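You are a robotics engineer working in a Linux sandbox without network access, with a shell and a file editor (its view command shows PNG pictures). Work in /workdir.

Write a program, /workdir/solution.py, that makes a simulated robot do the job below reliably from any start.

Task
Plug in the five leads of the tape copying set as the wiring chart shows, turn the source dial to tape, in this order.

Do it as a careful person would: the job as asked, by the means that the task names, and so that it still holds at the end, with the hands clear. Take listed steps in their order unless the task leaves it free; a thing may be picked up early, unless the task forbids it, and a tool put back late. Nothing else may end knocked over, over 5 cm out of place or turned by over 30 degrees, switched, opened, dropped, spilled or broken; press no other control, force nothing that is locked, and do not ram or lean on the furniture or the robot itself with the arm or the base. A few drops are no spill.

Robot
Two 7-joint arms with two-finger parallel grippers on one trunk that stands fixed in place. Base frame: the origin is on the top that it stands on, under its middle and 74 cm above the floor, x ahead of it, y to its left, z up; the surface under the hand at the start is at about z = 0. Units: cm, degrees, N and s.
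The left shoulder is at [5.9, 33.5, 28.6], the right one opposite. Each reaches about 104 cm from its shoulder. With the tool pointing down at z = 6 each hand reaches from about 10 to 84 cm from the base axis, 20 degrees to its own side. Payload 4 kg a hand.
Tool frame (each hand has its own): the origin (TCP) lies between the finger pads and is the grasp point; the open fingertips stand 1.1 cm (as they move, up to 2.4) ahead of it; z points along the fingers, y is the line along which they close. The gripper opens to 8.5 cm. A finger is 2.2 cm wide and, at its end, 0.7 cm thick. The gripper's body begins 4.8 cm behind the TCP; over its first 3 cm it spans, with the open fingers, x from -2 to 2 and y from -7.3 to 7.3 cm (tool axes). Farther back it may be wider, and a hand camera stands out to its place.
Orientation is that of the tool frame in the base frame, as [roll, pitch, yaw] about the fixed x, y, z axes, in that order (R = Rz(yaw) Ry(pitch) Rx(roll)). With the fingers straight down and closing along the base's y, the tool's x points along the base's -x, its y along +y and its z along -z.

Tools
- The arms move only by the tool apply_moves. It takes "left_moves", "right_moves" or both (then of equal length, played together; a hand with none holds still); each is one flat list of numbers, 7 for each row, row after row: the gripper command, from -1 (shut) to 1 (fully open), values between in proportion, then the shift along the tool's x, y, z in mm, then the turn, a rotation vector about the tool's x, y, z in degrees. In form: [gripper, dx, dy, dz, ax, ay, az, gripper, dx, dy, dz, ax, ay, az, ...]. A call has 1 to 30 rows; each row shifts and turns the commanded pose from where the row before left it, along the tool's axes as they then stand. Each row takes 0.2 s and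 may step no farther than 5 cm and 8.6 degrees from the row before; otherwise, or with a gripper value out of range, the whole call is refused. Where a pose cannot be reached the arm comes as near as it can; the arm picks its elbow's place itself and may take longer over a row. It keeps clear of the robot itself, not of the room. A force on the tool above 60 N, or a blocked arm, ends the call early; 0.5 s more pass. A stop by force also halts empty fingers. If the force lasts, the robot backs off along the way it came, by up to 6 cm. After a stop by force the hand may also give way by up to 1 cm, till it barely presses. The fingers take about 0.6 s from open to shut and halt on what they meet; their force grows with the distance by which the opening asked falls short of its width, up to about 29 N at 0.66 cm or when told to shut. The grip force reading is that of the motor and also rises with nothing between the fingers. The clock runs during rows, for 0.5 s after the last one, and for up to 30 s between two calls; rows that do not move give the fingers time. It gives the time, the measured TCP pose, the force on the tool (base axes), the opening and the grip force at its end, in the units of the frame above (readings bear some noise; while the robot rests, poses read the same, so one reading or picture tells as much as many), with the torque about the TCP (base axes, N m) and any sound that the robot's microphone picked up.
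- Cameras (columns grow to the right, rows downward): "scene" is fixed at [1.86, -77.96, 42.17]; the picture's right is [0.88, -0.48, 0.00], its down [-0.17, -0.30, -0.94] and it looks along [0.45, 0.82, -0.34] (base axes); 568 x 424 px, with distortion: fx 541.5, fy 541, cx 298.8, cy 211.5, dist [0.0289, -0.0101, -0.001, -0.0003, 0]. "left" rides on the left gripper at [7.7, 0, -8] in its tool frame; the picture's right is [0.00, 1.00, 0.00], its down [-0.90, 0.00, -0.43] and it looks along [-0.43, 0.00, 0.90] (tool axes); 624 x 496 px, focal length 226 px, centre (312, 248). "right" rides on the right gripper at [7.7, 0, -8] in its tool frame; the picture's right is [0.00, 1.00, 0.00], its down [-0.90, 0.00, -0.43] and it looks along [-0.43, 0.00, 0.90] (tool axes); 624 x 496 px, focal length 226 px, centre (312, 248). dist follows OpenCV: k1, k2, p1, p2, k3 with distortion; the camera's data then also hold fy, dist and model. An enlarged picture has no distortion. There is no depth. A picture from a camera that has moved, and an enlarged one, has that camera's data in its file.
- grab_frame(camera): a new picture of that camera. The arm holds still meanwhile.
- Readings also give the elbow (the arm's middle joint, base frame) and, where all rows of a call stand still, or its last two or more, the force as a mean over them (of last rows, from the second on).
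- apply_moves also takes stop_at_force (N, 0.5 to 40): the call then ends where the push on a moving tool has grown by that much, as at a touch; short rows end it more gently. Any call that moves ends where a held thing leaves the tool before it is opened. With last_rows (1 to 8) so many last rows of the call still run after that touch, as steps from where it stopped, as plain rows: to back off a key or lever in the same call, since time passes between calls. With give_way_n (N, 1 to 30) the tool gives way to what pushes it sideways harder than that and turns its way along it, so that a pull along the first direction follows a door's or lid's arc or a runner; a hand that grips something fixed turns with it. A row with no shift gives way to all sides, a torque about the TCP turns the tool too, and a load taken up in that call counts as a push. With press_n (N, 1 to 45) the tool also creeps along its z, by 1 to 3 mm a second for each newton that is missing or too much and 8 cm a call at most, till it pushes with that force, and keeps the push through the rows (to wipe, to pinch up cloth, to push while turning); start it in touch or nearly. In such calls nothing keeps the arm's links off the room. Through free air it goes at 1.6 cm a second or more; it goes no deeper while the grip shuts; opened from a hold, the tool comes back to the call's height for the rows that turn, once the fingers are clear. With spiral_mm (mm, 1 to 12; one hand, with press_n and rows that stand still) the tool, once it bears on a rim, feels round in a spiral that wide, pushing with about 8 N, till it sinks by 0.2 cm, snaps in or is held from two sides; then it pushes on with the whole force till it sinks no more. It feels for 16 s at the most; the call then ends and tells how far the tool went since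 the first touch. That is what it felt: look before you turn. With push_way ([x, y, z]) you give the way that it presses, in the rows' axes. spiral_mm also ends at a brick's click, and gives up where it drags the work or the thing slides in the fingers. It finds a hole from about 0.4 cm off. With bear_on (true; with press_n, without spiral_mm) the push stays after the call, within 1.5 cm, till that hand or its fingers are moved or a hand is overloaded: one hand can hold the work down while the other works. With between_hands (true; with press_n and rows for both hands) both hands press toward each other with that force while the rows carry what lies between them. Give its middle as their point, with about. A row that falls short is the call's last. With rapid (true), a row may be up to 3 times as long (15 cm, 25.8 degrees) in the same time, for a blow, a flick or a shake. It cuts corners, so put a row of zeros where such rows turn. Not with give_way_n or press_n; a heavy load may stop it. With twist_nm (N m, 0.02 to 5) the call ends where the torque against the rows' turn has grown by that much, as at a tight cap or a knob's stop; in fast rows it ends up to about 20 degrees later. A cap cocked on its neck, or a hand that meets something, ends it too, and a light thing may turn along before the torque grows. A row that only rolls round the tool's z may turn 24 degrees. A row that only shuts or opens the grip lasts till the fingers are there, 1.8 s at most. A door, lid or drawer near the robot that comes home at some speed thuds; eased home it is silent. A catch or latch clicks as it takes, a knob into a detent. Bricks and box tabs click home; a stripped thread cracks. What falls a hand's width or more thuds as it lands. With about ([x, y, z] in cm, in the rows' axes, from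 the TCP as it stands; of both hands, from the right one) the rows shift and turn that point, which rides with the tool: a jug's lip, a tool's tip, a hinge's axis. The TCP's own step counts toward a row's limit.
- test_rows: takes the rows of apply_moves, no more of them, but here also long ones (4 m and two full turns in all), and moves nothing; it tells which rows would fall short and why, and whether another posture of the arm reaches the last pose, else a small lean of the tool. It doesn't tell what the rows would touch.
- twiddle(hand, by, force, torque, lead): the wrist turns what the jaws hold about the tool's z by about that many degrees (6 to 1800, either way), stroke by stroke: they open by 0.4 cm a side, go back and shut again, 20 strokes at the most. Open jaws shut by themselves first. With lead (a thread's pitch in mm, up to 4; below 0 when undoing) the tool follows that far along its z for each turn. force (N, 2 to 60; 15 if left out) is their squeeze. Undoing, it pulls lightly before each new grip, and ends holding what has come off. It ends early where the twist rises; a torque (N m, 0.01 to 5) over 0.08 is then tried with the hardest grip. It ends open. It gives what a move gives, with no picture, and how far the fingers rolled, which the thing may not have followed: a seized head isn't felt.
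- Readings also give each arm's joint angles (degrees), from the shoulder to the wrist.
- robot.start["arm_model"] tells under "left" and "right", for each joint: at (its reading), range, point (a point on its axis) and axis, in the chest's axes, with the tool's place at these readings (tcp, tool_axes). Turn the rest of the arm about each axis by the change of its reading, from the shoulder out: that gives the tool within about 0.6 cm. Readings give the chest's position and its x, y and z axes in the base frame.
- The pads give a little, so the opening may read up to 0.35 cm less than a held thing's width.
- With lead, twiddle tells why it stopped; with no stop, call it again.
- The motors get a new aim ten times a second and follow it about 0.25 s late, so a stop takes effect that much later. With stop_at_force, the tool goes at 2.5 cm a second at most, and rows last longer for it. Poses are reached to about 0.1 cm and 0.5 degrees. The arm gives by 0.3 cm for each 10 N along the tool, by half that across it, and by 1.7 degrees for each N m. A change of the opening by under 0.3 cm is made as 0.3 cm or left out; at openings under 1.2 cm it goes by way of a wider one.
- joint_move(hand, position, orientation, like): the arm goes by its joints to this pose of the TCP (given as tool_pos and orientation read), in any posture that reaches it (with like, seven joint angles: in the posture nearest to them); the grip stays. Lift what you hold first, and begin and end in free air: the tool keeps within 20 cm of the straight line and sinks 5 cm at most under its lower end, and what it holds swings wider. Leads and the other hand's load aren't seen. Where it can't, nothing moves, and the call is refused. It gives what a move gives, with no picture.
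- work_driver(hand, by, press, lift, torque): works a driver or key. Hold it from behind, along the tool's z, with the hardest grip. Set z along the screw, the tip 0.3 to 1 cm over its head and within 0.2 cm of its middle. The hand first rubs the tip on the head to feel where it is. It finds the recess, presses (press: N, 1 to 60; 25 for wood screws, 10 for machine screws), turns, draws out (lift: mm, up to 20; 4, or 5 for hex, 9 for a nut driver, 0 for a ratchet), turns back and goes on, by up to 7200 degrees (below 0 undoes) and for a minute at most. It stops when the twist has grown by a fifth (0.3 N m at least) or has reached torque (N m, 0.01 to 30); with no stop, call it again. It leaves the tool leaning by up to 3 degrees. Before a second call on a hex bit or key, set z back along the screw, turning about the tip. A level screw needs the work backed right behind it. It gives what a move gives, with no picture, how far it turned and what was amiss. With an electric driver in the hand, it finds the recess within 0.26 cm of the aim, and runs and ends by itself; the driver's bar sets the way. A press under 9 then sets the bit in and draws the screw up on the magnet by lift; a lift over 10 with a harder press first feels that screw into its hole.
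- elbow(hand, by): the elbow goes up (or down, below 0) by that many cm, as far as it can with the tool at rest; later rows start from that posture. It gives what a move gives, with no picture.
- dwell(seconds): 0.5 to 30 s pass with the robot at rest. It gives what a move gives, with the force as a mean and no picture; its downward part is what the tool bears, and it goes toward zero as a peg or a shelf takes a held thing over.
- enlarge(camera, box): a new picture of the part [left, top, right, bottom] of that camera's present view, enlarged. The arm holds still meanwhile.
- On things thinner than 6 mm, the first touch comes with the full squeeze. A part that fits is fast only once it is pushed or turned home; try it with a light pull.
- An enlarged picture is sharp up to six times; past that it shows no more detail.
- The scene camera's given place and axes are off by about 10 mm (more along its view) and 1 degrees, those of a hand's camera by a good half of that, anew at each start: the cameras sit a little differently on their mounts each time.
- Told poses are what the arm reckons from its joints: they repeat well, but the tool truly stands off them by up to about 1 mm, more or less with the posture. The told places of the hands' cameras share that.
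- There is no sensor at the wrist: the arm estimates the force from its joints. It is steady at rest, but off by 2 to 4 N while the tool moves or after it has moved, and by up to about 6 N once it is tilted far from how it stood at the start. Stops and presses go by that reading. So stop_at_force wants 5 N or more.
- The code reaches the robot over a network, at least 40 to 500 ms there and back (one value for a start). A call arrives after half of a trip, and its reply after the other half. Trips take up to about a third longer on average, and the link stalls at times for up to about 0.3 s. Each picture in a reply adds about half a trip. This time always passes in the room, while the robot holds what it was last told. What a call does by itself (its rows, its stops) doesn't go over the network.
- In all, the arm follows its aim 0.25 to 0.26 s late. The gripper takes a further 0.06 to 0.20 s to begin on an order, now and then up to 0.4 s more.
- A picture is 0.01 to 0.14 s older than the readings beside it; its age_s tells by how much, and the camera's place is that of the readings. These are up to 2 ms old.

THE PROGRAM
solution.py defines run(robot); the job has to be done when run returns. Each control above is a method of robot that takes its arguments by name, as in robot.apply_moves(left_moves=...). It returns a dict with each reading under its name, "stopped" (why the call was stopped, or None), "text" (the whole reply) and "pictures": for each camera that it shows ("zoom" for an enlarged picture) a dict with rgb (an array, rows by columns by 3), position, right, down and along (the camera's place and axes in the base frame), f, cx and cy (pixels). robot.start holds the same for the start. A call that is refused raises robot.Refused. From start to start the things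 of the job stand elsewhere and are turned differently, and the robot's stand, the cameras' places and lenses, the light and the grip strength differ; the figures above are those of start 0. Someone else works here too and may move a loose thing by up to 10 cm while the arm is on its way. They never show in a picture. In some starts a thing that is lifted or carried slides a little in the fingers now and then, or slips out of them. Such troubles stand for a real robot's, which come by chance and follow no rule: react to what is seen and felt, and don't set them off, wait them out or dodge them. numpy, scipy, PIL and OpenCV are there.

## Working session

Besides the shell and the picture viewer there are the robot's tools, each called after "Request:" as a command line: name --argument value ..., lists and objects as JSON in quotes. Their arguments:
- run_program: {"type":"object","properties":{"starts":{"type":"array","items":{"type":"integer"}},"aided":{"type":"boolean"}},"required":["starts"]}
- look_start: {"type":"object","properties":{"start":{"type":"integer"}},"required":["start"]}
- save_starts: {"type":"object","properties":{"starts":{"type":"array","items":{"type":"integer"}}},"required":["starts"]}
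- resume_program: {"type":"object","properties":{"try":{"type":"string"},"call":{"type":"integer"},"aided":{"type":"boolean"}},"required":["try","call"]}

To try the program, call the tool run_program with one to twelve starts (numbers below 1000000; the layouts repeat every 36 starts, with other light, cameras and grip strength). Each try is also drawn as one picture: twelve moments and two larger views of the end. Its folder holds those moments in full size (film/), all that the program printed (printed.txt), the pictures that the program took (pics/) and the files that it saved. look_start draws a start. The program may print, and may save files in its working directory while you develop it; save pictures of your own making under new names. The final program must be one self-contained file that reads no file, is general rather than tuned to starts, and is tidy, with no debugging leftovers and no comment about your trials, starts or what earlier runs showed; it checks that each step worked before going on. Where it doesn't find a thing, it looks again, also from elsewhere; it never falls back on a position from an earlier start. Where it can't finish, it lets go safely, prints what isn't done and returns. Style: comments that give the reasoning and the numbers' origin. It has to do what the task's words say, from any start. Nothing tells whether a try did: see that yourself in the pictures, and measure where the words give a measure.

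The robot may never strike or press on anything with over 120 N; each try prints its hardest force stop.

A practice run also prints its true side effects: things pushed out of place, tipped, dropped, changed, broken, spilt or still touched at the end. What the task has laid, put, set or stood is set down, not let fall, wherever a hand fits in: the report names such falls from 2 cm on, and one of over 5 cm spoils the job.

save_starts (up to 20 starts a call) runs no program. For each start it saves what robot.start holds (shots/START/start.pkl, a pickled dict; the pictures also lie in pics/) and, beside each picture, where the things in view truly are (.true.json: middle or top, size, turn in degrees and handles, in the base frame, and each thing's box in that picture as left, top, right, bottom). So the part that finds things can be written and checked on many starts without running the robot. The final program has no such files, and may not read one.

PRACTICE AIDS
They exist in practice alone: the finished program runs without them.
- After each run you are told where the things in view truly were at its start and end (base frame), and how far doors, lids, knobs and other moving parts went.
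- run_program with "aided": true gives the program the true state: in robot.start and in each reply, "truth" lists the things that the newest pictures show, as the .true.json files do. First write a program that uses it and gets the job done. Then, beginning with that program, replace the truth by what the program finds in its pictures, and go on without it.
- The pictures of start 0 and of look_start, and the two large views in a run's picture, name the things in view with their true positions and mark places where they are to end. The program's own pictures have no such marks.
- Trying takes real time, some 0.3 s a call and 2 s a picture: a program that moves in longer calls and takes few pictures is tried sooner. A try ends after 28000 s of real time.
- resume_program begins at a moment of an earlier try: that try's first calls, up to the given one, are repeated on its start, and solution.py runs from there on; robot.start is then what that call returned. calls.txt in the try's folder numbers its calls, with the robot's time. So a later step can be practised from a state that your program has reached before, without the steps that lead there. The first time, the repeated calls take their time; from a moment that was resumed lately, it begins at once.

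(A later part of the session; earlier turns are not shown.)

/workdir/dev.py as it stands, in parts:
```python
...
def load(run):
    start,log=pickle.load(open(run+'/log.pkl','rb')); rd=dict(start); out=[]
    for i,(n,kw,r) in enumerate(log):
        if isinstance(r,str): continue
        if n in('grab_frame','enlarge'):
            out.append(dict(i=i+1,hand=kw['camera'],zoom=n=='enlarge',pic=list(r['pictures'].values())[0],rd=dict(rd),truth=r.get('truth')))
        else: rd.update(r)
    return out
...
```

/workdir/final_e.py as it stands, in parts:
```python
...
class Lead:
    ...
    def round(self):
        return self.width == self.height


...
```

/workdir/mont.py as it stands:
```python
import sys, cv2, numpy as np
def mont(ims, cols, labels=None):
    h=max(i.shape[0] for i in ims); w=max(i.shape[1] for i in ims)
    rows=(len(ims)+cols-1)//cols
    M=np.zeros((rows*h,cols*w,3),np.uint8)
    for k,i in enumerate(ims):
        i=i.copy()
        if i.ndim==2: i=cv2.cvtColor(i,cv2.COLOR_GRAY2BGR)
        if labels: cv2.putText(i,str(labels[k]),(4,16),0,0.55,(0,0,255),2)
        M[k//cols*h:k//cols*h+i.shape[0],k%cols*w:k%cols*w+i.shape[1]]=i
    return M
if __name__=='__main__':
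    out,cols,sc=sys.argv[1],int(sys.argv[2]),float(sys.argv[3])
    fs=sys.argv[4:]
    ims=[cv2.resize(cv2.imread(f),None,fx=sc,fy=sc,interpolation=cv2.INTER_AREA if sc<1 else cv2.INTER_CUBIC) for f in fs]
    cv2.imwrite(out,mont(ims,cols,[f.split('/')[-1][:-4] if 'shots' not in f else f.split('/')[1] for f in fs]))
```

Request:
run_program --starts '[47196,47665,48135,48608,49078,49550,50032,50502,50971,51440,51909,52379]'

```text
start 47196: the program ran to its end; ended at 1247 s after 735 calls; force stops 0; side effects: none; picture: runs/051_start47196/film.png
truly, at the start (base frame, cm): red lead middle [22.2, 26.8, 0.3]; red plug middle [34.3, 28.5, 0.6], turned -97.0 degrees; red plug middle [33.6, 22.1, 0.6], turned -97.0 degrees; yellow lead middle [22.0, 9.1, 0.3]; yellow plug middle [32.3, 15.3, 0.6], turned -74.0 degrees; yellow plug middle [34.1, 9.2, 0.6], turned -74.0 degrees; green lead middle [23.7, 0.2, 0.3]; green plug middle [35.6, 3.3, 0.6], turned -90.0 degrees; green plug middle [35.6, -3.1, 0.6], turned -90.0 degrees; white lead middle [27.1, -20.0, 0.2]; white plug middle [37.9, -17.0, 0.6], turned -75.0 degrees; white plug middle [39.5, -23.2, 0.6], turned -75.0 degrees; blue lead middle [21.0, -26.3, 0.3]; blue plug middle [32.8, -23.9, 0.5], turned -94.0 degrees; blue plug middle [32.3, -30.3, 0.5], turned -94.0 degrees; source dial middle [50.8, -6.9, 8.1], turned to 0.0 degrees (shut 0.0, open 120.0)
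truly, at the end (base frame, cm): red lead middle [34.4, 2.8, 1.8]; red plug middle [45.9, 8.8, 3.6], turned -90.0 degrees; red plug middle [45.9, -2.8, 3.6], turned -90.0 degrees; yellow lead middle [34.4, 29.5, 1.6]; yellow plug middle [45.7, 35.2, 3.6], turned -90.0 degrees; yellow plug middle [45.7, 24.6, 3.6], turned -90.0 degrees; green lead middle [35.0, -23.8, 1.7]; green plug middle [45.9, -14.4, 3.6], turned -90.0 degrees; green plug middle [45.9, -33.6, 3.6], turned -90.0 degrees; white lead middle [34.9, 8.8, 1.7]; white plug middle [45.9, 12.6, 3.6], turned -90.0 degrees; white plug middle [45.9, 0.8, 3.6], turned -90.0 degrees; blue lead middle [34.4, -16.2, 1.7]; blue plug middle [45.6, -10.5, 3.6], turned -90.0 degrees; blue plug middle [45.7, -22.1, 3.6], turned -90.0 degrees; source dial middle [53.0, -6.8, 8.1], turned to 120.0 degrees (shut 0.0, open 120.0)
truly, parts that move: source dial turns from 0 (shut) to 120 (open) degrees: 0 at the start, 0 to 120 on the way, 120 at the end
All five leads are plugged in and the dial is at TAPE.

start 47665: the program ran to its end; ended at 1184 s after 649 calls; force stops 0; side effects: none; picture: runs/051_start47665/film.png
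truly, at the start (base frame, cm): red lead middle [29.2, 21.1, 0.3]; red plug middle [40.9, 25.0, 0.6], turned -87.0 degrees; red plug middle [41.2, 18.6, 0.6], turned -87.0 degrees; yellow lead middle [22.8, 7.1, 0.3]; yellow plug middle [32.9, 13.7, 0.6], turned -72.0 degrees; yellow plug middle [34.8, 7.6, 0.6], turned -72.0 degrees; green lead middle [25.3, -9.3, 0.3]; green plug middle [37.1, -5.9, 0.6], turned -89.0 degrees; green plug middle [37.2, -12.3, 0.6], turned -89.0 degrees; white lead middle [27.4, -28.4, 0.3]; white plug middle [37.8, -22.5, 0.6], turned -77.0 degrees; white plug middle [39.9, -28.4, 0.6], turned -75.0 degrees; blue lead middle [26.5, -30.9, 0.5]; blue plug middle [39.3, -33.0, 0.5], turned -109.0 degrees; blue plug middle [35.0, -38.1, 0.5], turned -109.0 degrees; source dial middle [51.3, -11.2, 8.1], turned to 0.0 degrees (shut 0.0, open 120.0)
truly, at the end (base frame, cm): red lead middle [34.2, -1.5, 1.9]; red plug middle [45.9, 4.3, 3.6], turned -90.0 degrees; red plug middle [45.7, -7.1, 3.6], turned -91.0 degrees; yellow lead middle [34.4, 24.6, 1.6]; yellow plug middle [45.7, 30.0, 3.6], turned -90.0 degrees; yellow plug middle [45.7, 20.1, 3.6], turned -90.0 degrees; green lead middle [34.9, -28.4, 1.7]; green plug middle [45.6, -18.7, 3.6], turned -91.0 degrees; green plug middle [45.9, -38.5, 3.6], turned -90.0 degrees; white lead middle [34.3, 2.2, 1.8]; white plug middle [45.9, 8.1, 3.6], turned -90.0 degrees; white plug middle [45.9, -3.5, 3.6], turned -91.0 degrees; blue lead middle [34.2, -20.5, 1.7]; blue plug middle [45.4, -14.8, 3.6], turned -91.0 degrees; blue plug middle [45.5, -26.7, 3.6], turned -92.0 degrees; source dial middle [52.8, -11.2, 8.1], turned to 120.0 degrees (shut 0.0, open 120.0)
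truly, parts that move: source dial turns from 0 (shut) to 120 (open) degrees: 0 at the start, 0 to 120 on the way, 120 at the end
All five leads are plugged in and the dial is at TAPE.

start 48135: the program ran to its end; ended at 1515 s after 740 calls; force stops 0; side effects: none; picture: runs/051_start48135/film.png
truly, at the start (base frame, cm): red lead middle [20.8, 22.1, 0.4]; red plug middle [32.7, 25.3, 0.6], turned -90.0 degrees; red plug middle [32.6, 18.9, 0.6], turned -91.0 degrees; yellow lead middle [27.3, 18.6, 0.3]; yellow plug middle [39.1, 21.4, 0.6], turned -92.0 degrees; yellow plug middle [38.8, 15.0, 0.6], turned -92.0 degrees; green lead middle [24.7, 4.1, 0.3]; green plug middle [35.7, 9.5, 0.6], turned -78.0 degrees; green plug middle [37.0, 3.3, 0.6], turned -78.0 degrees; white lead middle [22.5, -10.8, 0.3]; white plug middle [32.9, -4.2, 0.6], turned -73.0 degrees; white plug middle [34.8, -10.3, 0.6], turned -73.0 degrees; blue lead middle [20.1, -24.3, 0.3]; blue plug middle [29.2, -16.4, 0.5], turned -65.0 degrees; blue plug middle [32.0, -22.2, 0.5], turned -65.0 degrees; source dial middle [51.2, -1.6, 8.1], turned to 0.0 degrees (shut 0.0, open 120.0)
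truly, at the end (base frame, cm): red lead middle [40.4, 3.7, 2.7]; red plug middle [45.8, 14.3, 3.6], turned -90.0 degrees; red plug middle [45.8, 2.4, 3.6], turned 92.0 degrees; yellow lead middle [34.4, 34.1, 1.5]; yellow plug middle [45.7, 39.1, 3.6], turned -91.0 degrees; yellow plug middle [45.7, 30.1, 3.6], turned -90.0 degrees; green lead middle [35.0, -18.5, 1.8]; green plug middle [45.9, -9.3, 3.6], turned -90.0 degrees; green plug middle [45.8, -28.5, 3.6], turned -90.0 degrees; white lead middle [34.3, 12.0, 1.7]; white plug middle [45.9, 18.1, 3.6], turned -90.0 degrees; white plug middle [45.9, 6.0, 3.6], turned -90.0 degrees; blue lead middle [34.4, -11.9, 1.8]; blue plug middle [45.7, -5.3, 3.6], turned -90.0 degrees; blue plug middle [45.6, -18.4, 3.6], turned -91.0 degrees; source dial middle [53.0, -1.7, 8.1], turned to 120.0 degrees (shut 0.0, open 120.0)
truly, parts that move: source dial turns from 0 (shut) to 120 (open) degrees: 0 at the start, 0 to 120 on the way, 120 at the end
All five leads are plugged in and the dial is at TAPE.

start 48608: the program ran to its end; ended at 1319 s after 682 calls; force stops 0; side effects: none; picture: runs/051_start48608/film.png
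truly, at the start (base frame, cm): red lead middle [23.3, 33.8, 0.3]; red plug middle [35.5, 32.2, 0.6], turned -112.0 degrees; red plug middle [33.1, 26.3, 0.6], turned -112.0 degrees; yellow lead middle [26.9, 21.7, 0.3]; yellow plug middle [38.2, 17.4, 0.6], turned -126.0 degrees; yellow plug middle [34.4, 12.2, 0.6], turned -126.0 degrees; green lead middle [25.8, -1.1, 0.4]; green plug middle [35.6, 6.5, 0.6], turned -62.0 degrees; green plug middle [37.9, 0.7, 0.6], turned -70.0 degrees; white lead middle [23.9, -2.1, 0.5]; white plug middle [36.2, -6.5, 0.6], turned -119.0 degrees; white plug middle [30.7, -11.6, 0.6], turned -129.0 degrees; blue lead middle [28.4, -23.1, 0.3]; blue plug middle [40.4, -24.7, 0.5], turned -113.0 degrees; blue plug middle [37.8, -30.6, 0.5], turned -113.0 degrees; source dial middle [52.9, -7.0, 8.1], turned to 0.0 degrees (shut 0.0, open 120.0)
truly, at the end (base frame, cm): red lead middle [34.3, 3.1, 1.9]; red plug middle [45.9, 9.4, 3.6], turned -90.0 degrees; red plug middle [45.8, -3.0, 3.6], turned -90.0 degrees; yellow lead middle [34.4, 29.6, 1.6]; yellow plug middle [45.7, 34.8, 3.6], turned -90.0 degrees; yellow plug middle [45.7, 25.2, 3.6], turned -90.0 degrees; green lead middle [35.2, -24.9, 1.8]; green plug middle [45.9, -14.6, 3.6], turned -90.0 degrees; green plug middle [45.9, -34.6, 3.6], turned -90.0 degrees; white lead middle [34.4, 7.0, 1.8]; white plug middle [45.9, 13.2, 3.6], turned -90.0 degrees; white plug middle [45.9, 0.6, 3.6], turned -90.0 degrees; blue lead middle [34.3, -17.1, 1.7]; blue plug middle [45.7, -10.8, 3.6], turned -90.0 degrees; blue plug middle [45.4, -23.8, 3.6], turned -92.0 degrees; source dial middle [53.0, -7.0, 8.1], turned to 120.0 degrees (shut 0.0, open 120.0)
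truly, parts that move: source dial turns from 0 (shut) to 120 (open) degrees: 0 at the start, 0 to 120 on the way, 120 at the end
All five leads are plugged in and the dial is at TAPE.

start 49078: the program ran to its end; ended at 1281 s after 736 calls; force stops 0; side effects: none; picture: runs/051_start49078/film.png
truly, at the start (base frame, cm): red lead middle [26.1, 29.7, 0.3]; red plug middle [38.4, 30.3, 0.6], turned -102.0 degrees; red plug middle [37.0, 24.1, 0.6], turned -102.0 degrees; yellow lead middle [21.8, 11.3, 0.3]; yellow plug middle [32.2, 17.5, 0.6], turned -74.0 degrees; yellow plug middle [33.9, 11.4, 0.6], turned -74.0 degrees; green lead middle [28.4, 1.3, 0.3]; green plug middle [40.7, 1.9, 0.6], turned -102.0 degrees; green plug middle [39.3, -4.4, 0.6], turned -102.0 degrees; white lead middle [27.3, -16.5, 0.3]; white plug middle [37.2, -9.2, 0.6], turned -69.0 degrees; white plug middle [39.5, -15.1, 0.6], turned -69.0 degrees; blue lead middle [24.1, -33.0, 0.3]; blue plug middle [34.3, -26.7, 0.5], turned -74.0 degrees; blue plug middle [36.1, -32.8, 0.5], turned -74.0 degrees; source dial middle [52.2, -6.5, 8.1], turned to 0.0 degrees (shut 0.0, open 120.0)
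truly, at the end (base frame, cm): red lead middle [34.3, 2.9, 1.9]; red plug middle [45.9, 8.7, 3.6], turned -90.0 degrees; red plug middle [45.9, -2.4, 3.6], turned -90.0 degrees; yellow lead middle [34.4, 28.7, 1.6]; yellow plug middle [45.7, 33.9, 3.6], turned -90.0 degrees; yellow plug middle [45.7, 24.5, 3.6], turned -90.0 degrees; green lead middle [34.9, -23.3, 1.7]; green plug middle [45.8, -14.0, 3.6], turned -90.0 degrees; green plug middle [45.9, -32.9, 3.6], turned -89.0 degrees; white lead middle [34.3, 7.0, 1.8]; white plug middle [45.9, 12.5, 3.6], turned -90.0 degrees; white plug middle [45.9, 1.2, 3.6], turned -90.0 degrees; blue lead middle [34.3, -15.7, 1.7]; blue plug middle [45.6, -10.1, 3.6], turned -90.0 degrees; blue plug middle [45.6, -21.4, 3.6], turned -91.0 degrees; source dial middle [53.0, -6.5, 8.1], turned to 120.0 degrees (shut 0.0, open 120.0)
truly, parts that move: source dial turns from 0 (shut) to 120 (open) degrees: 0 at the start, 0 to 120 on the way, 120 at the end
All five leads are plugged in and the dial is at TAPE.

start 49550: the program ran to its end; ended at 1233 s after 637 calls; force stops 0; side effects: none; picture: runs/051_start49550/film.png
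truly, at the start (base frame, cm): red lead middle [21.9, 31.3, 0.3]; red plug middle [33.8, 28.3, 0.6], turned -119.0 degrees; red plug middle [30.7, 22.7, 0.6], turned -119.0 degrees; yellow lead middle [26.7, 13.3, 0.3]; yellow plug middle [38.9, 14.1, 0.6], turned -101.0 degrees; yellow plug middle [37.2, 7.8, 0.7], turned -98.0 degrees; green lead middle [29.7, 5.4, 0.3]; green plug middle [41.6, 2.8, 0.6], turned -116.0 degrees; green plug middle [38.8, -3.0, 0.6], turned -119.0 degrees; white lead middle [25.1, -9.7, 0.3]; white plug middle [36.9, -13.2, 0.6], turned -121.0 degrees; white plug middle [33.6, -18.7, 0.6], turned -121.0 degrees; blue lead middle [30.2, -30.9, 0.3]; blue plug middle [41.4, -26.5, 0.5], turned -84.0 degrees; blue plug middle [42.1, -32.8, 0.5], turned -84.0 degrees; source dial middle [52.9, -7.0, 8.1], turned to 0.0 degrees (shut 0.0, open 120.0)
truly, at the end (base frame, cm): red lead middle [34.3, 2.9, 1.9]; red plug middle [45.9, 9.1, 3.6], turned -90.0 degrees; red plug middle [45.9, -2.9, 3.6], turned -91.0 degrees; yellow lead middle [34.4, 28.6, 1.6]; yellow plug middle [45.7, 33.6, 3.6], turned -89.0 degrees; yellow plug middle [45.7, 24.9, 3.6], turned -90.0 degrees; green lead middle [34.9, -23.8, 1.7]; green plug middle [45.8, -14.5, 3.6], turned -90.0 degrees; green plug middle [45.9, -33.5, 3.6], turned -90.0 degrees; white lead middle [34.4, 6.8, 1.8]; white plug middle [45.9, 12.9, 3.6], turned -90.0 degrees; white plug middle [45.9, 0.7, 3.6], turned -91.0 degrees; blue lead middle [34.3, -16.7, 1.8]; blue plug middle [45.5, -10.7, 3.6], turned -90.0 degrees; blue plug middle [45.7, -23.1, 3.6], turned -90.0 degrees; source dial middle [52.9, -7.0, 8.1], turned to 120.0 degrees (shut 0.0, open 120.0)
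truly, parts that move: source dial turns from 0 (shut) to 120 (open) degrees: 0 at the start, 0 to 120 on the way, 120 at the end
All five leads are plugged in and the dial is at TAPE.

start 50032: the program ran to its end; ended at 1313 s after 786 calls; force stops 0; side effects: none; picture: runs/051_start50032/film.png
truly, at the start (base frame, cm): red lead middle [28.0, 21.4, 0.4]; red plug middle [37.4, 29.0, 0.6], turned -69.0 degrees; red plug middle [40.3, 23.2, 0.6], turned -66.0 degrees; yellow lead middle [24.2, 16.6, 0.3]; yellow plug middle [35.8, 12.3, 0.6], turned -123.0 degrees; yellow plug middle [31.5, 7.3, 0.6], turned -125.0 degrees; green lead middle [24.8, -0.6, 0.3]; green plug middle [36.9, 1.7, 0.6], turned -94.0 degrees; green plug middle [36.4, -4.7, 0.6], turned -94.0 degrees; white lead middle [23.2, -15.3, 0.3]; white plug middle [35.0, -11.8, 0.6], turned -88.0 degrees; white plug middle [35.2, -18.2, 0.6], turned -88.0 degrees; blue lead middle [21.6, -28.8, 0.3]; blue plug middle [32.2, -23.2, 0.5], turned -78.0 degrees; blue plug middle [33.6, -29.5, 0.5], turned -78.0 degrees; source dial middle [52.9, -7.0, 8.1], turned to 0.0 degrees (shut 0.0, open 120.0)
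truly, at the end (base frame, cm): red lead middle [35.4, 1.9, 2.3]; red plug middle [45.9, 8.4, 3.6], turned 90.0 degrees; red plug middle [45.9, -3.1, 3.6], turned 90.0 degrees; yellow lead middle [34.4, 28.2, 1.6]; yellow plug middle [45.7, 33.0, 3.6], turned -91.0 degrees; yellow plug middle [45.7, 24.2, 3.6], turned -90.0 degrees; green lead middle [34.8, -23.0, 1.7]; green plug middle [45.9, -14.7, 3.6], turned -90.0 degrees; green plug middle [45.9, -32.0, 3.6], turned -90.0 degrees; white lead middle [34.4, 6.7, 1.8]; white plug middle [45.9, 12.2, 3.6], turned -90.0 degrees; white plug middle [45.9, 0.5, 3.6], turned -90.0 degrees; blue lead middle [34.4, -16.8, 1.7]; blue plug middle [45.7, -10.8, 3.6], turned -90.0 degrees; blue plug middle [45.7, -23.0, 3.5], turned -91.0 degrees; source dial middle [53.0, -7.1, 8.1], turned to 120.0 degrees (shut 0.0, open 120.0)
truly, parts that move: source dial turns from 0 (shut) to 120 (open) degrees: 0 at the start, 0 to 120 on the way, 120 at the end
All five leads are plugged in and the dial is at TAPE.

start 50502: the program ran to its end; ended at 1420 s after 691 calls; force stops 0; side effects: none; picture: runs/051_start50502/film.png
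truly, at the start (base frame, cm): red lead middle [24.8, 23.9, 0.3]; red plug middle [35.3, 30.1, 0.6], turned -74.0 degrees; red plug middle [37.1, 24.0, 0.6], turned -74.0 degrees; yellow lead middle [26.0, 11.0, 0.3]; yellow plug middle [37.0, 16.1, 0.6], turned -80.0 degrees; yellow plug middle [38.0, 9.8, 0.6], turned -80.0 degrees; green lead middle [25.4, -1.9, 0.3]; green plug middle [37.4, -4.7, 0.6], turned -118.0 degrees; green plug middle [34.4, -10.3, 0.6], turned -118.0 degrees; white lead middle [27.5, -22.0, 0.2]; white plug middle [38.3, -17.4, 0.6], turned -74.0 degrees; white plug middle [40.0, -23.5, 0.6], turned -74.0 degrees; blue lead middle [25.0, -35.3, 0.3]; blue plug middle [32.9, -26.2, 0.5], turned -57.0 degrees; blue plug middle [36.4, -31.5, 0.5], turned -57.0 degrees; source dial middle [52.1, -12.4, 8.1], turned to 0.0 degrees (shut 0.0, open 120.0)
truly, at the end (base frame, cm): red lead middle [34.2, -2.5, 1.9]; red plug middle [45.9, 3.3, 3.6], turned -90.0 degrees; red plug middle [45.8, -8.0, 3.6], turned -92.0 degrees; yellow lead middle [34.4, 22.9, 1.6]; yellow plug middle [45.7, 27.6, 3.6], turned -91.0 degrees; yellow plug middle [45.7, 19.1, 3.6], turned -90.0 degrees; green lead middle [35.0, -30.1, 1.7]; green plug middle [45.3, -19.6, 3.6], turned -91.0 degrees; green plug middle [45.9, -40.8, 3.6], turned -89.0 degrees; white lead middle [34.5, 2.7, 1.8]; white plug middle [45.9, 7.1, 3.6], turned -90.0 degrees; white plug middle [45.9, -4.4, 3.6], turned -92.0 degrees; blue lead middle [34.2, -22.1, 1.7]; blue plug middle [45.3, -15.7, 3.6], turned -91.0 degrees; blue plug middle [45.6, -28.7, 3.6], turned -91.0 degrees; source dial middle [52.7, -12.2, 8.1], turned to 120.0 degrees (shut 0.0, open 120.0)
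truly, parts that move: source dial turns from 0 (shut) to 120 (open) degrees: 0 at the start, 0 to 120 on the way, 120 at the end
All five leads are plugged in and the dial is at TAPE.

start 50971: the program ran to its end; ended at 1261 s after 682 calls; force stops 0; side effects: none; picture: runs/051_start50971/film.png
truly, at the start (base frame, cm): red lead middle [27.3, 30.9, 0.3]; red plug middle [39.6, 30.2, 0.6], turned -108.0 degrees; red plug middle [37.6, 24.1, 0.6], turned -108.0 degrees; yellow lead middle [21.9, 15.6, 0.3]; yellow plug middle [33.9, 17.1, 0.6], turned -98.0 degrees; yellow plug middle [33.0, 10.8, 0.6], turned -98.0 degrees; green lead middle [28.4, 4.4, 0.3]; green plug middle [40.7, 3.9, 0.6], turned -107.0 degrees; green plug middle [38.8, -2.2, 0.6], turned -107.0 degrees; white lead middle [26.4, -11.6, 0.3]; white plug middle [38.0, -7.5, 0.6], turned -85.0 degrees; white plug middle [38.5, -13.9, 0.6], turned -85.0 degrees; blue lead middle [22.6, -22.2, 0.3]; blue plug middle [34.6, -21.8, 0.5], turned -103.0 degrees; blue plug middle [33.1, -28.0, 0.5], turned -103.0 degrees; source dial middle [52.9, -7.0, 8.1], turned to 0.0 degrees (shut 0.0, open 120.0)
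truly, at the end (base frame, cm): red lead middle [34.3, 2.3, 1.9]; red plug middle [45.9, 7.9, 3.6], turned -90.0 degrees; red plug middle [45.9, -2.9, 3.6], turned -91.0 degrees; yellow lead middle [34.4, 28.2, 1.5]; yellow plug middle [45.7, 33.7, 3.6], turned -90.0 degrees; yellow plug middle [45.7, 23.7, 3.6], turned -90.0 degrees; green lead middle [34.8, -23.2, 1.8]; green plug middle [45.7, -14.5, 3.6], turned -90.0 degrees; green plug middle [45.9, -32.4, 3.6], turned -90.0 degrees; white lead middle [34.3, 6.2, 1.8]; white plug middle [45.9, 11.7, 3.6], turned -90.0 degrees; white plug middle [45.9, 0.7, 3.6], turned -91.0 degrees; blue lead middle [34.3, -16.7, 1.8]; blue plug middle [45.5, -10.6, 3.6], turned -91.0 degrees; blue plug middle [45.6, -23.0, 3.6], turned -90.0 degrees; source dial middle [52.9, -7.0, 8.1], turned to 120.0 degrees (shut 0.0, open 120.0)
truly, parts that move: source dial turns from 0 (shut) to 120 (open) degrees: 0 at the start, 0 to 120 on the way, 120 at the end
All five leads are plugged in and the dial is at TAPE.

start 51440: the program ran to its end; ended at 1621 s after 1048 calls; force stops 0; side effects: none; picture: runs/051_start51440/film.png
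truly, at the start (base frame, cm): red lead middle [9.5, 16.4, 0.3]; red plug middle [20.2, 22.8, 0.6], turned -67.0 degrees; red plug middle [20.0, 20.5, 0.6], turned -55.0 degrees; yellow lead middle [19.4, 9.8, 0.3]; yellow plug middle [31.2, 12.1, 0.6], turned -96.0 degrees; yellow plug middle [30.9, 5.7, 0.6], turned -95.0 degrees; green lead middle [18.4, -4.2, 0.5]; green plug middle [29.0, -0.6, 0.6], turned 116.0 degrees; green plug middle [29.5, -8.6, 0.6], turned 66.0 degrees; white lead middle [19.8, -18.5, 0.3]; white plug middle [32.2, -18.9, 0.6], turned -99.0 degrees; white plug middle [30.2, -24.9, 0.6], turned -109.0 degrees; blue lead middle [22.3, -39.0, 0.3]; blue plug middle [32.8, -33.1, 0.5], turned -76.0 degrees; blue plug middle [34.3, -39.3, 0.5], turned -76.0 degrees; source dial middle [47.2, -11.4, 8.1], turned to 0.0 degrees (shut 0.0, open 120.0)
truly, at the end (base frame, cm): red lead middle [29.3, -2.3, 1.9]; red plug middle [40.9, 3.4, 3.6], turned -90.0 degrees; red plug middle [40.9, -7.5, 3.6], turned -90.0 degrees; yellow lead middle [29.4, 23.2, 1.6]; yellow plug middle [40.7, 28.3, 3.6], turned -89.0 degrees; yellow plug middle [40.7, 19.3, 3.6], turned -90.0 degrees; green lead middle [31.9, -28.8, 2.7]; green plug middle [40.9, -19.1, 3.6], turned 90.0 degrees; green plug middle [40.9, -37.5, 3.6], turned 89.0 degrees; white lead middle [29.3, 1.9, 1.8]; white plug middle [40.9, 7.3, 3.6], turned -90.0 degrees; white plug middle [40.9, -3.9, 3.6], turned -90.0 degrees; blue lead middle [29.4, -21.8, 1.8]; blue plug middle [40.6, -15.2, 3.6], turned -89.0 degrees; blue plug middle [40.6, -28.1, 3.6], turned -91.0 degrees; source dial middle [48.0, -11.5, 8.1], turned to 120.0 degrees (shut 0.0, open 120.0)
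truly, parts that move: source dial turns from 0 (shut) to 120 (open) degrees: 0 at the start, 0 to 120 on the way, 120 at the end
All five leads are plugged in and the dial is at TAPE.

start 51909: the program ran to its end; ended at 1224 s after 692 calls; force stops 0; side effects: none; picture: runs/051_start51909/film.png
truly, at the start (base frame, cm): red lead middle [20.4, 24.3, 0.3]; red plug middle [32.1, 28.0, 0.6], turned -88.0 degrees; red plug middle [32.4, 21.6, 0.6], turned -88.0 degrees; yellow lead middle [18.7, 1.9, 0.3]; yellow plug middle [28.1, 9.5, 0.6], turned -66.0 degrees; yellow plug middle [30.7, 3.7, 0.6], turned -66.0 degrees; green lead middle [25.7, -6.4, 0.3]; green plug middle [36.5, -0.6, 0.6], turned -77.0 degrees; green plug middle [38.0, -6.8, 0.6], turned -77.0 degrees; white lead middle [23.1, -20.9, 0.3]; white plug middle [33.7, -14.6, 0.6], turned -74.0 degrees; white plug middle [35.4, -20.8, 0.6], turned -74.0 degrees; blue lead middle [23.2, -34.0, 0.3]; blue plug middle [33.5, -27.7, 0.5], turned -74.0 degrees; blue plug middle [35.2, -33.9, 0.5], turned -74.0 degrees; source dial middle [50.6, -12.5, 8.1], turned to 0.0 degrees (shut 0.0, open 120.0)
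truly, at the end (base frame, cm): red lead middle [34.3, -2.1, 1.9]; red plug middle [45.7, 4.3, 3.6], turned -90.0 degrees; red plug middle [45.9, -8.3, 3.6], turned -91.0 degrees; yellow lead middle [34.3, 24.6, 1.6]; yellow plug middle [45.7, 29.8, 3.6], turned -90.0 degrees; yellow plug middle [45.5, 20.1, 3.6], turned -91.0 degrees; green lead middle [34.9, -29.0, 1.8]; green plug middle [45.8, -19.9, 3.6], turned -90.0 degrees; green plug middle [45.9, -38.7, 3.6], turned -90.0 degrees; white lead middle [34.3, 1.8, 1.8]; white plug middle [45.7, 8.1, 3.6], turned -90.0 degrees; white plug middle [45.9, -4.7, 3.6], turned -91.0 degrees; blue lead middle [34.4, -22.6, 1.8]; blue plug middle [45.6, -16.0, 3.6], turned -90.0 degrees; blue plug middle [45.7, -29.4, 3.6], turned -91.0 degrees; source dial middle [53.0, -12.4, 8.1], turned to 120.0 degrees (shut 0.0, open 120.0)
truly, parts that move: source dial turns from 0 (shut) to 120 (open) degrees: 0 at the start, 0 to 120 on the way, 120 at the end
All five leads are plugged in and the dial is at TAPE.

start 52379: the program ran to its end; ended at 1305 s after 715 calls; force stops 0; side effects: none; picture: runs/051_start52379/film.png
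truly, at the start (base frame, cm): red lead middle [15.9, 22.6, 0.3]; red plug middle [28.0, 21.4, 0.6], turned -111.0 degrees; red plug middle [25.8, 15.2, 0.6], turned -113.0 degrees; yellow lead middle [25.7, 15.0, 0.3]; yellow plug middle [37.7, 14.5, 0.6], turned -108.0 degrees; yellow plug middle [35.8, 8.4, 0.6], turned -108.0 degrees; green lead middle [23.1, -6.5, 0.3]; green plug middle [33.4, 1.4, 0.6], turned -62.0 degrees; green plug middle [34.2, -4.1, 0.6], turned -61.0 degrees; white lead middle [27.6, -13.9, 0.4]; white plug middle [39.8, -12.1, 0.6], turned -89.0 degrees; white plug middle [39.0, -18.2, 0.6], turned -99.0 degrees; blue lead middle [23.9, -21.7, 0.3]; blue plug middle [35.3, -25.8, 0.5], turned -126.0 degrees; blue plug middle [31.6, -31.0, 0.5], turned -126.0 degrees; source dial middle [50.9, -7.0, 8.1], turned to 0.0 degrees (shut 0.0, open 120.0)
truly, at the end (base frame, cm): red lead middle [34.4, 2.8, 1.7]; red plug middle [45.9, 9.0, 3.6], turned -90.0 degrees; red plug middle [45.9, -2.8, 3.6], turned -90.0 degrees; yellow lead middle [34.5, 30.2, 1.6]; yellow plug middle [45.7, 36.4, 3.6], turned -90.0 degrees; yellow plug middle [45.7, 24.8, 3.6], turned -90.0 degrees; green lead middle [35.0, -23.7, 1.7]; green plug middle [45.9, -14.4, 3.6], turned -90.0 degrees; green plug middle [45.9, -33.2, 3.6], turned -90.0 degrees; white lead middle [35.6, 7.2, 2.1]; white plug middle [45.9, 12.8, 3.6], turned 90.0 degrees; white plug middle [45.9, 0.9, 3.6], turned 89.0 degrees; blue lead middle [34.4, -16.7, 1.7]; blue plug middle [45.7, -10.5, 3.6], turned -90.0 degrees; blue plug middle [45.7, -23.2, 3.5], turned -91.0 degrees; source dial middle [53.0, -6.8, 8.1], turned to 120.0 degrees (shut 0.0, open 120.0)
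truly, parts that move: source dial turns from 0 (shut) to 120 (open) degrees: 0 at the start, 0 to 120 on the way, 120 at the end
All five leads are plugged in and the dial is at TAPE.
```

```bash
cd /workdir && cmp solution.py runs/051_start47196/solution.py && echo "solution.py is the one that ran" && python3 - <<'E'
import cv2,glob,json,numpy as np
from mont import mont
runs=sorted(glob.glob('runs/051_*'))
ims=[];lab=[]
for r in runs:
    f=sorted(glob.glob(r+'/film/*.png'))[-1]; im=cv2.imread(f)
    ims.append(cv2.resize(im,(480,300),interpolation=cv2.INTER_AREA)); lab.append(r.split('start')[1])
cv2.imwrite('v/a.png',mont(ims,3,lab))
# held-plug looks (camera low, zoom 5) = insertion attempts; ten are needed
for r in runs:
    J=[json.load(open(f)) for f in sorted(glob.glob(r+'/pics/*_zoom.json'),key=lambda f:int(f.split('/')[-1].split('_')[0]))]
    held=sum(j['f']>1100 and j['position'][2]<17.5 for j in J); surveys=sum(j['position'][2]>40 for j in J)//2
    above=sum(1100<j['f']<1200 and j['position'][2]>23 and j['position'][0]>37 for j in J)
    print(r.split('start')[1],'carried to a socket',held,'surveys',surveys,'looks at seats',above)
E
```

```text
solution.py is the one that ran
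47196 carried to a socket 26 surveys 15 looks at seats 10
47665 carried to a socket 26 surveys 14 looks at seats 10
48135 carried to a socket 28 surveys 14 looks at seats 10
48608 carried to a socket 18 surveys 15 looks at seats 10
49078 carried to a socket 26 surveys 15 looks at seats 10
49550 carried to a socket 18 surveys 14 looks at seats 10
50032 carried to a socket 20 surveys 17 looks at seats 12
50502 carried to a socket 26 surveys 14 looks at seats 10
50971 carried to a socket 18 surveys 15 looks at seats 10
51440 carried to a socket 26 surveys 19 looks at seats 10
51909 carried to a socket 26 surveys 14 looks at seats 10
52379 carried to a socket 26 surveys 16 looks at seats 10
```

View /workdir/v/a.png

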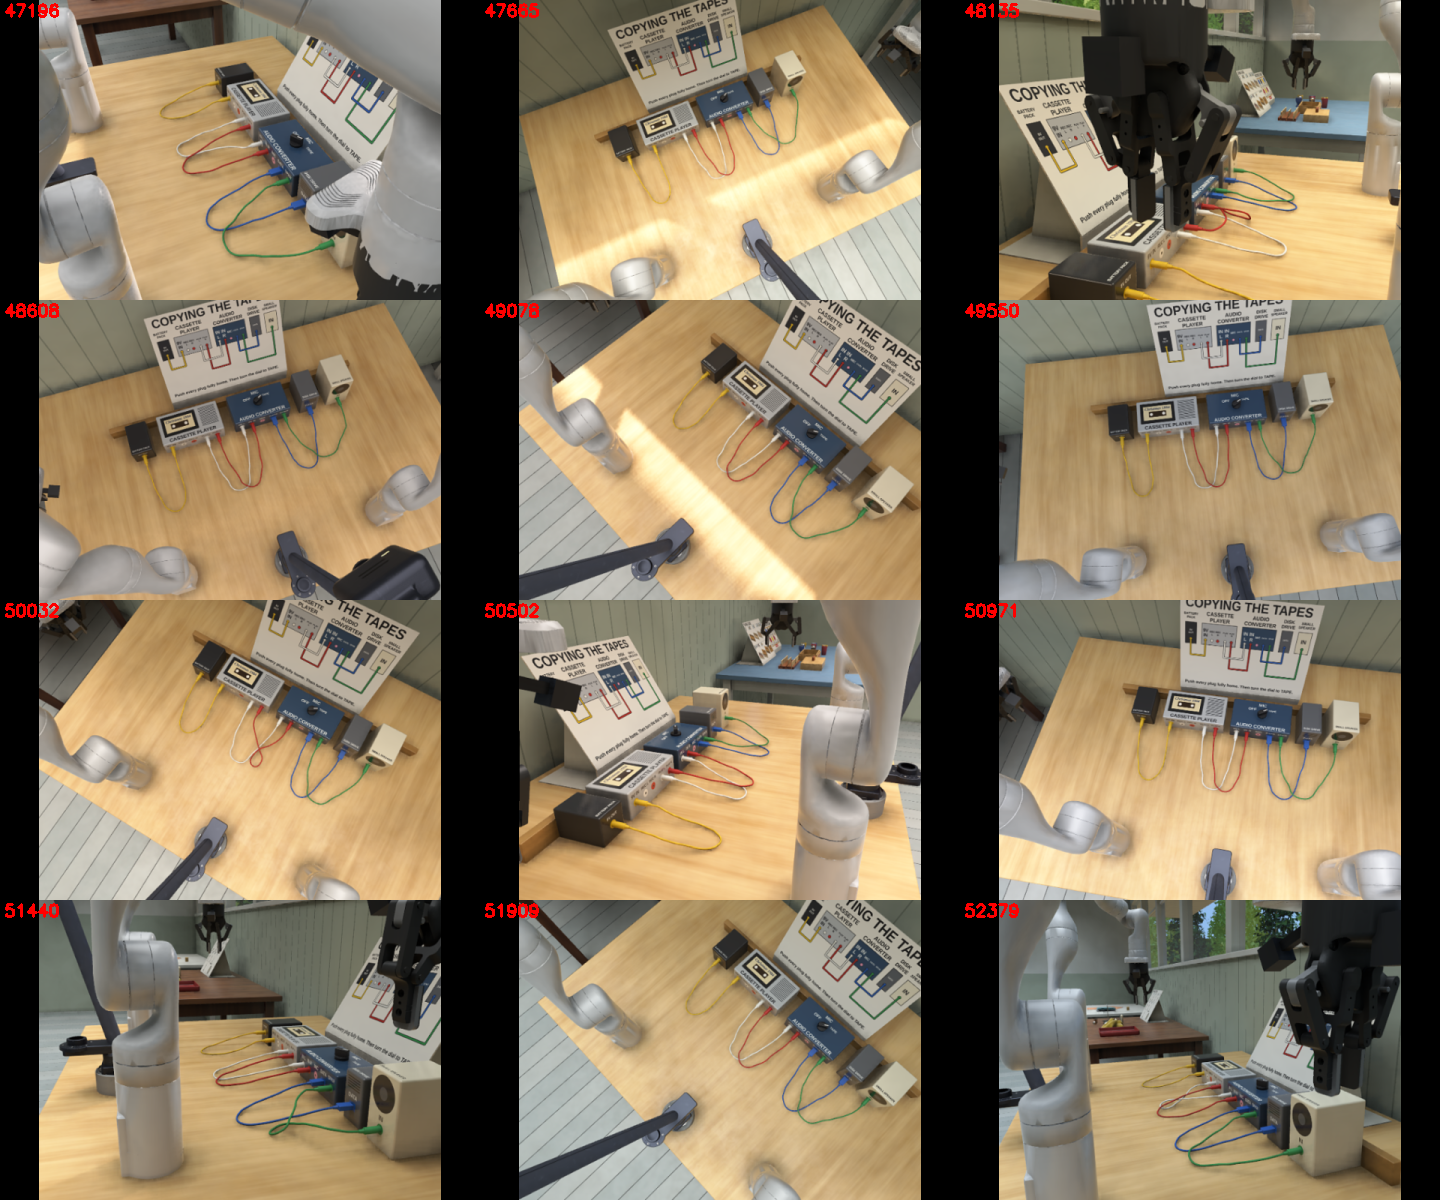

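```bash
cd /workdir && python3 - <<'E'
import cv2,glob,json,numpy as np
from mont import mont
def zooms(r):
    F=sorted(glob.glob(r+'/pics/*_zoom.json'),key=lambda f:int(f.split('/')[-1].split('_')[0]))
    return [(f,json.load(open(f))) for f in F]
held=lambda j: j['f']>1100 and j['position'][2]<18 and abs(j['cx']-312)<40 and j['cy']<120
seat=lambda j: 1100<j['f']<1200 and j['position'][2]>23 and j['position'][0]>37
print([(round(j['position'][2],1),round(j['cx']),round(j['cy'])) for f,j in zooms('runs/051_start47665') if j['f']>1100 and j['position'][2]<18])
for r in sorted(glob.glob('runs/051_*')):
    Z=zooms(r); print(r.split('start')[1],'held',sum(held(j) for f,j in Z),end=' | ')
sm=lambda f: cv2.resize(cv2.imread(f[:-4]+'png'),None,fx=.42,fy=.42,interpolation=cv2.INTER_AREA)
a=[f for f,j in zooms('runs/051_start50502') if seat(j)]
b=[f for f,j in zooms('runs/051_start51440') if j['position'][2]>40][1::2]
cv2.imwrite('v/a.png',mont([sm(f) for f in a],5,[f.split('/')[-1][:4] for f in a]))
cv2.imwrite('v/b.png',mont([sm(f) for f in b],5,[f.split('/')[-1][:4] for f in b]))
E
```

```text
[(15.2, 310, 176), (15.3, 314, 375), (15.5, 314, 66), (15.2, 305, 228), (15.2, 304, 420), (15.3, 300, 106), (15.3, 320, 171), (15.2, 319, 372), (15.4, 314, 66), (15.3, 310, 191), (15.3, 319, 377), (15.4, 314, 66), (15.3, 317, 185), (15.3, 314, 372), (15.1, 314, 66), (15.1, 314, 66), (15.1, 304, 211), (15.2, 304, 420), (15.4, 300, 106), (16.0, 314, 66), (15.2, 300, 211), (15.1, 300, 425), (15.2, 300, 106), (15.1, 300, 106), (15.2, 290, 211), (15.2, 312, 426)]
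47196 held 0 | 47665 held 10 | 48135 held 10 | 48608 held 12 | 49078 held 11 | 49550 held 10 | 50032 held 12 | 50502 held 5 | 50971 held 0 | 51440 held 6 | 51909 held 10 | 52379 held 6 | 
```

View /workdir/v/a.png

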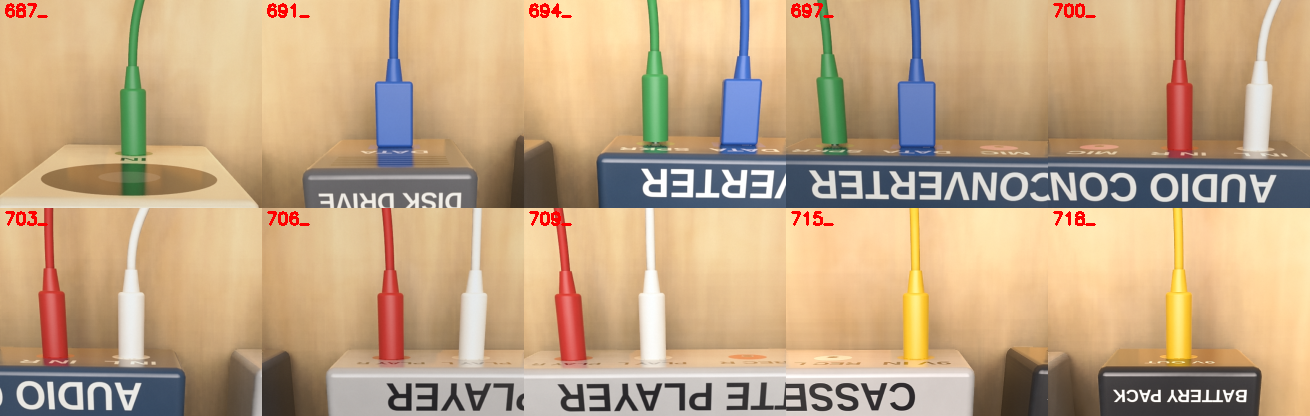

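View /workdir/v/b.png

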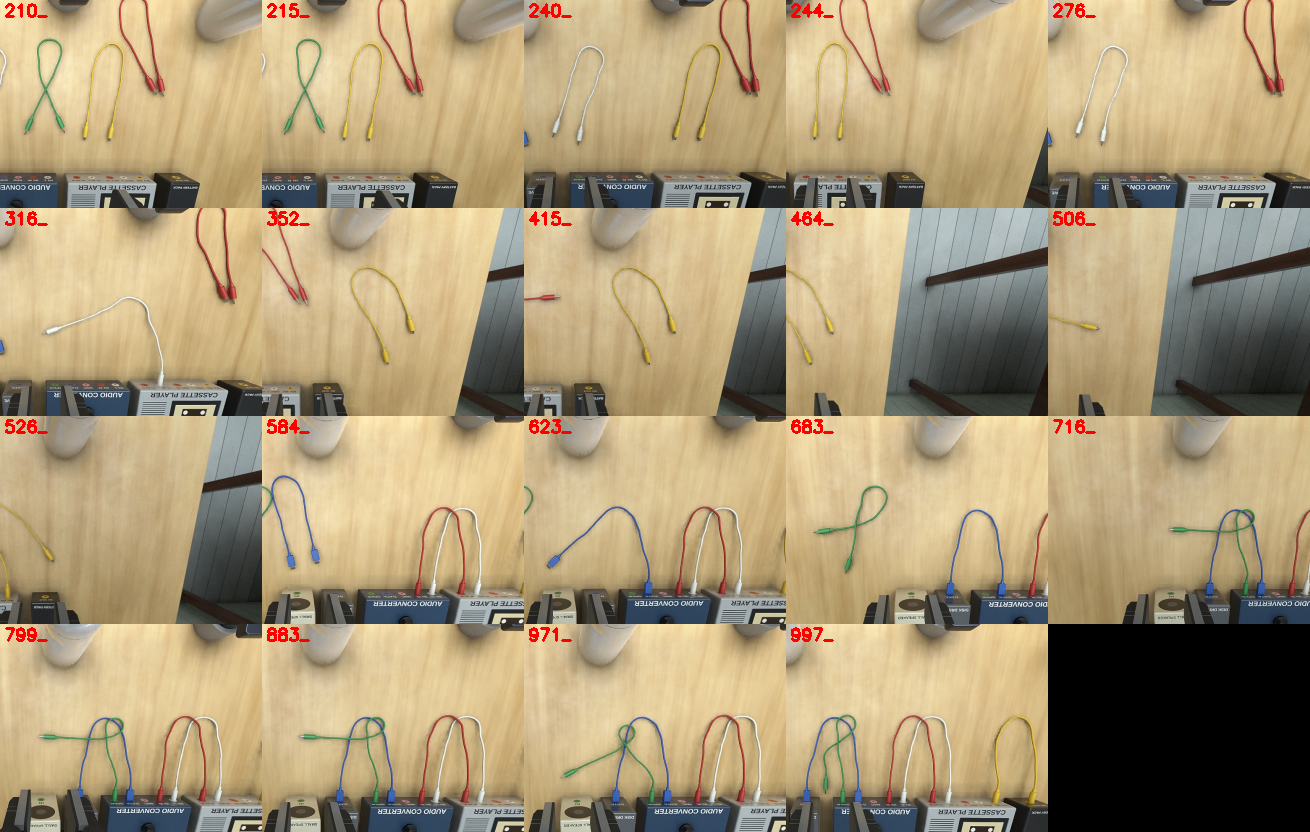

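```bash
cd /workdir && python3 - <<'E'
import cv2,glob,json,numpy as np
from mont import mont
def zooms(r):
    F=sorted(glob.glob(r+'/pics/*_zoom.json'),key=lambda f:int(f.split('/')[-1].split('_')[0]))
    return [(f,json.load(open(f))) for f in F]
seat=lambda j: 1100<j['f']<1200 and j['position'][2]>23 and j['position'][0]>37
ims=[];lab=[]
for r in sorted(glob.glob('runs/051_*')):
    a=[f for f,j in zooms(r) if seat(j)][-10:]
    f=a[2]; im=cv2.imread(f[:-4]+'png')[270:400,230:400]
    ims.append(cv2.resize(im,None,fx=2,fy=2,interpolation=cv2.INTER_CUBIC)); lab.append(r.split('start')[1])
cv2.imwrite('v/a.png',mont(ims,4,lab))
E
sed -n 545,660p runs/051_start50502/calls.txt | awk '{printf "%s:%s%s ", $1,$2,substr($4,1,1)} END {print ""}' | fold -w 220
```

```text
545:1147.9t 546:1150.4a 547:1150.8e 548:1153.3a 549:1153.9t 550:1156.4a 551:1158.4a 552:1160.2a 553:1164.5a 554:1164.8e 555:1169.4a 556:1170.5a 557:1173.5a 558:1174.6a 559:1175.7a 560:1176.8a 561:1178.0a 562:1179.1a 563:
1180.2a 564:1182.1a 565:1183.5a 566:1183.9t 567:1187.3a 568:1187.7e 569:1188.3e 570:1191.5a 571:1192.0t 572:1195.4a 573:1195.8e 574:1196.5e 575:1197.1t 576:1199.0a 577:1199.5e 578:1200.1t 579:1203.5a 580:1203.9e 581:1204
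.7t 582:1207.4a 583:1207.8e 584:1210.2a 585:1210.6t 586:1213.2a 587:1215.2a 588:1216.7a 589:1233.3a 590:1233.8e 591:1238.3a 592:1239.6a 593:1243.0a 594:1244.1a 595:1246.3a 596:1247.6a 597:1248.1t 598:1251.5a 599:1251.8e 
600:1252.5e 601:1255.1a 602:1255.6t 603:1258.3a 604:1258.7e 605:1259.3e 606:1260.0t 607:1261.9a 608:1262.4e 609:1263.0t 610:1266.1a 611:1266.5e 612:1267.4t 613:1269.9a 614:1270.4e 615:1272.6a 616:1273.0t 617:1275.6a 618:
1277.7a 619:1279.3a 620:1285.4a 621:1285.8e 622:1290.1a 623:1291.3a 624:1295.5a 625:1296.7a 626:1298.7a 627:1300.0a 628:1300.5t 629:1302.5a 630:1303.0e 631:1303.7t 632:1305.8a 633:1306.2e 634:1307.0t 635:1308.9a 636:1309
.3e 637:1310.0t 638:1311.5a 639:1311.9e 640:1312.7t 641:1314.6a 642:1315.2e 643:1315.8t 644:1317.4a 645:1317.9e 646:1318.5t 647:1320.4a 648:1320.8e 649:1321.7t 650:1323.2a 651:1323.6e 652:1326.4a 653:1332.1j 654:1338.4j 
655:1338.8t 656:1342.2a 657:1342.6e 658:1343.3t 659:1345.2a 660:1345.6e 
```

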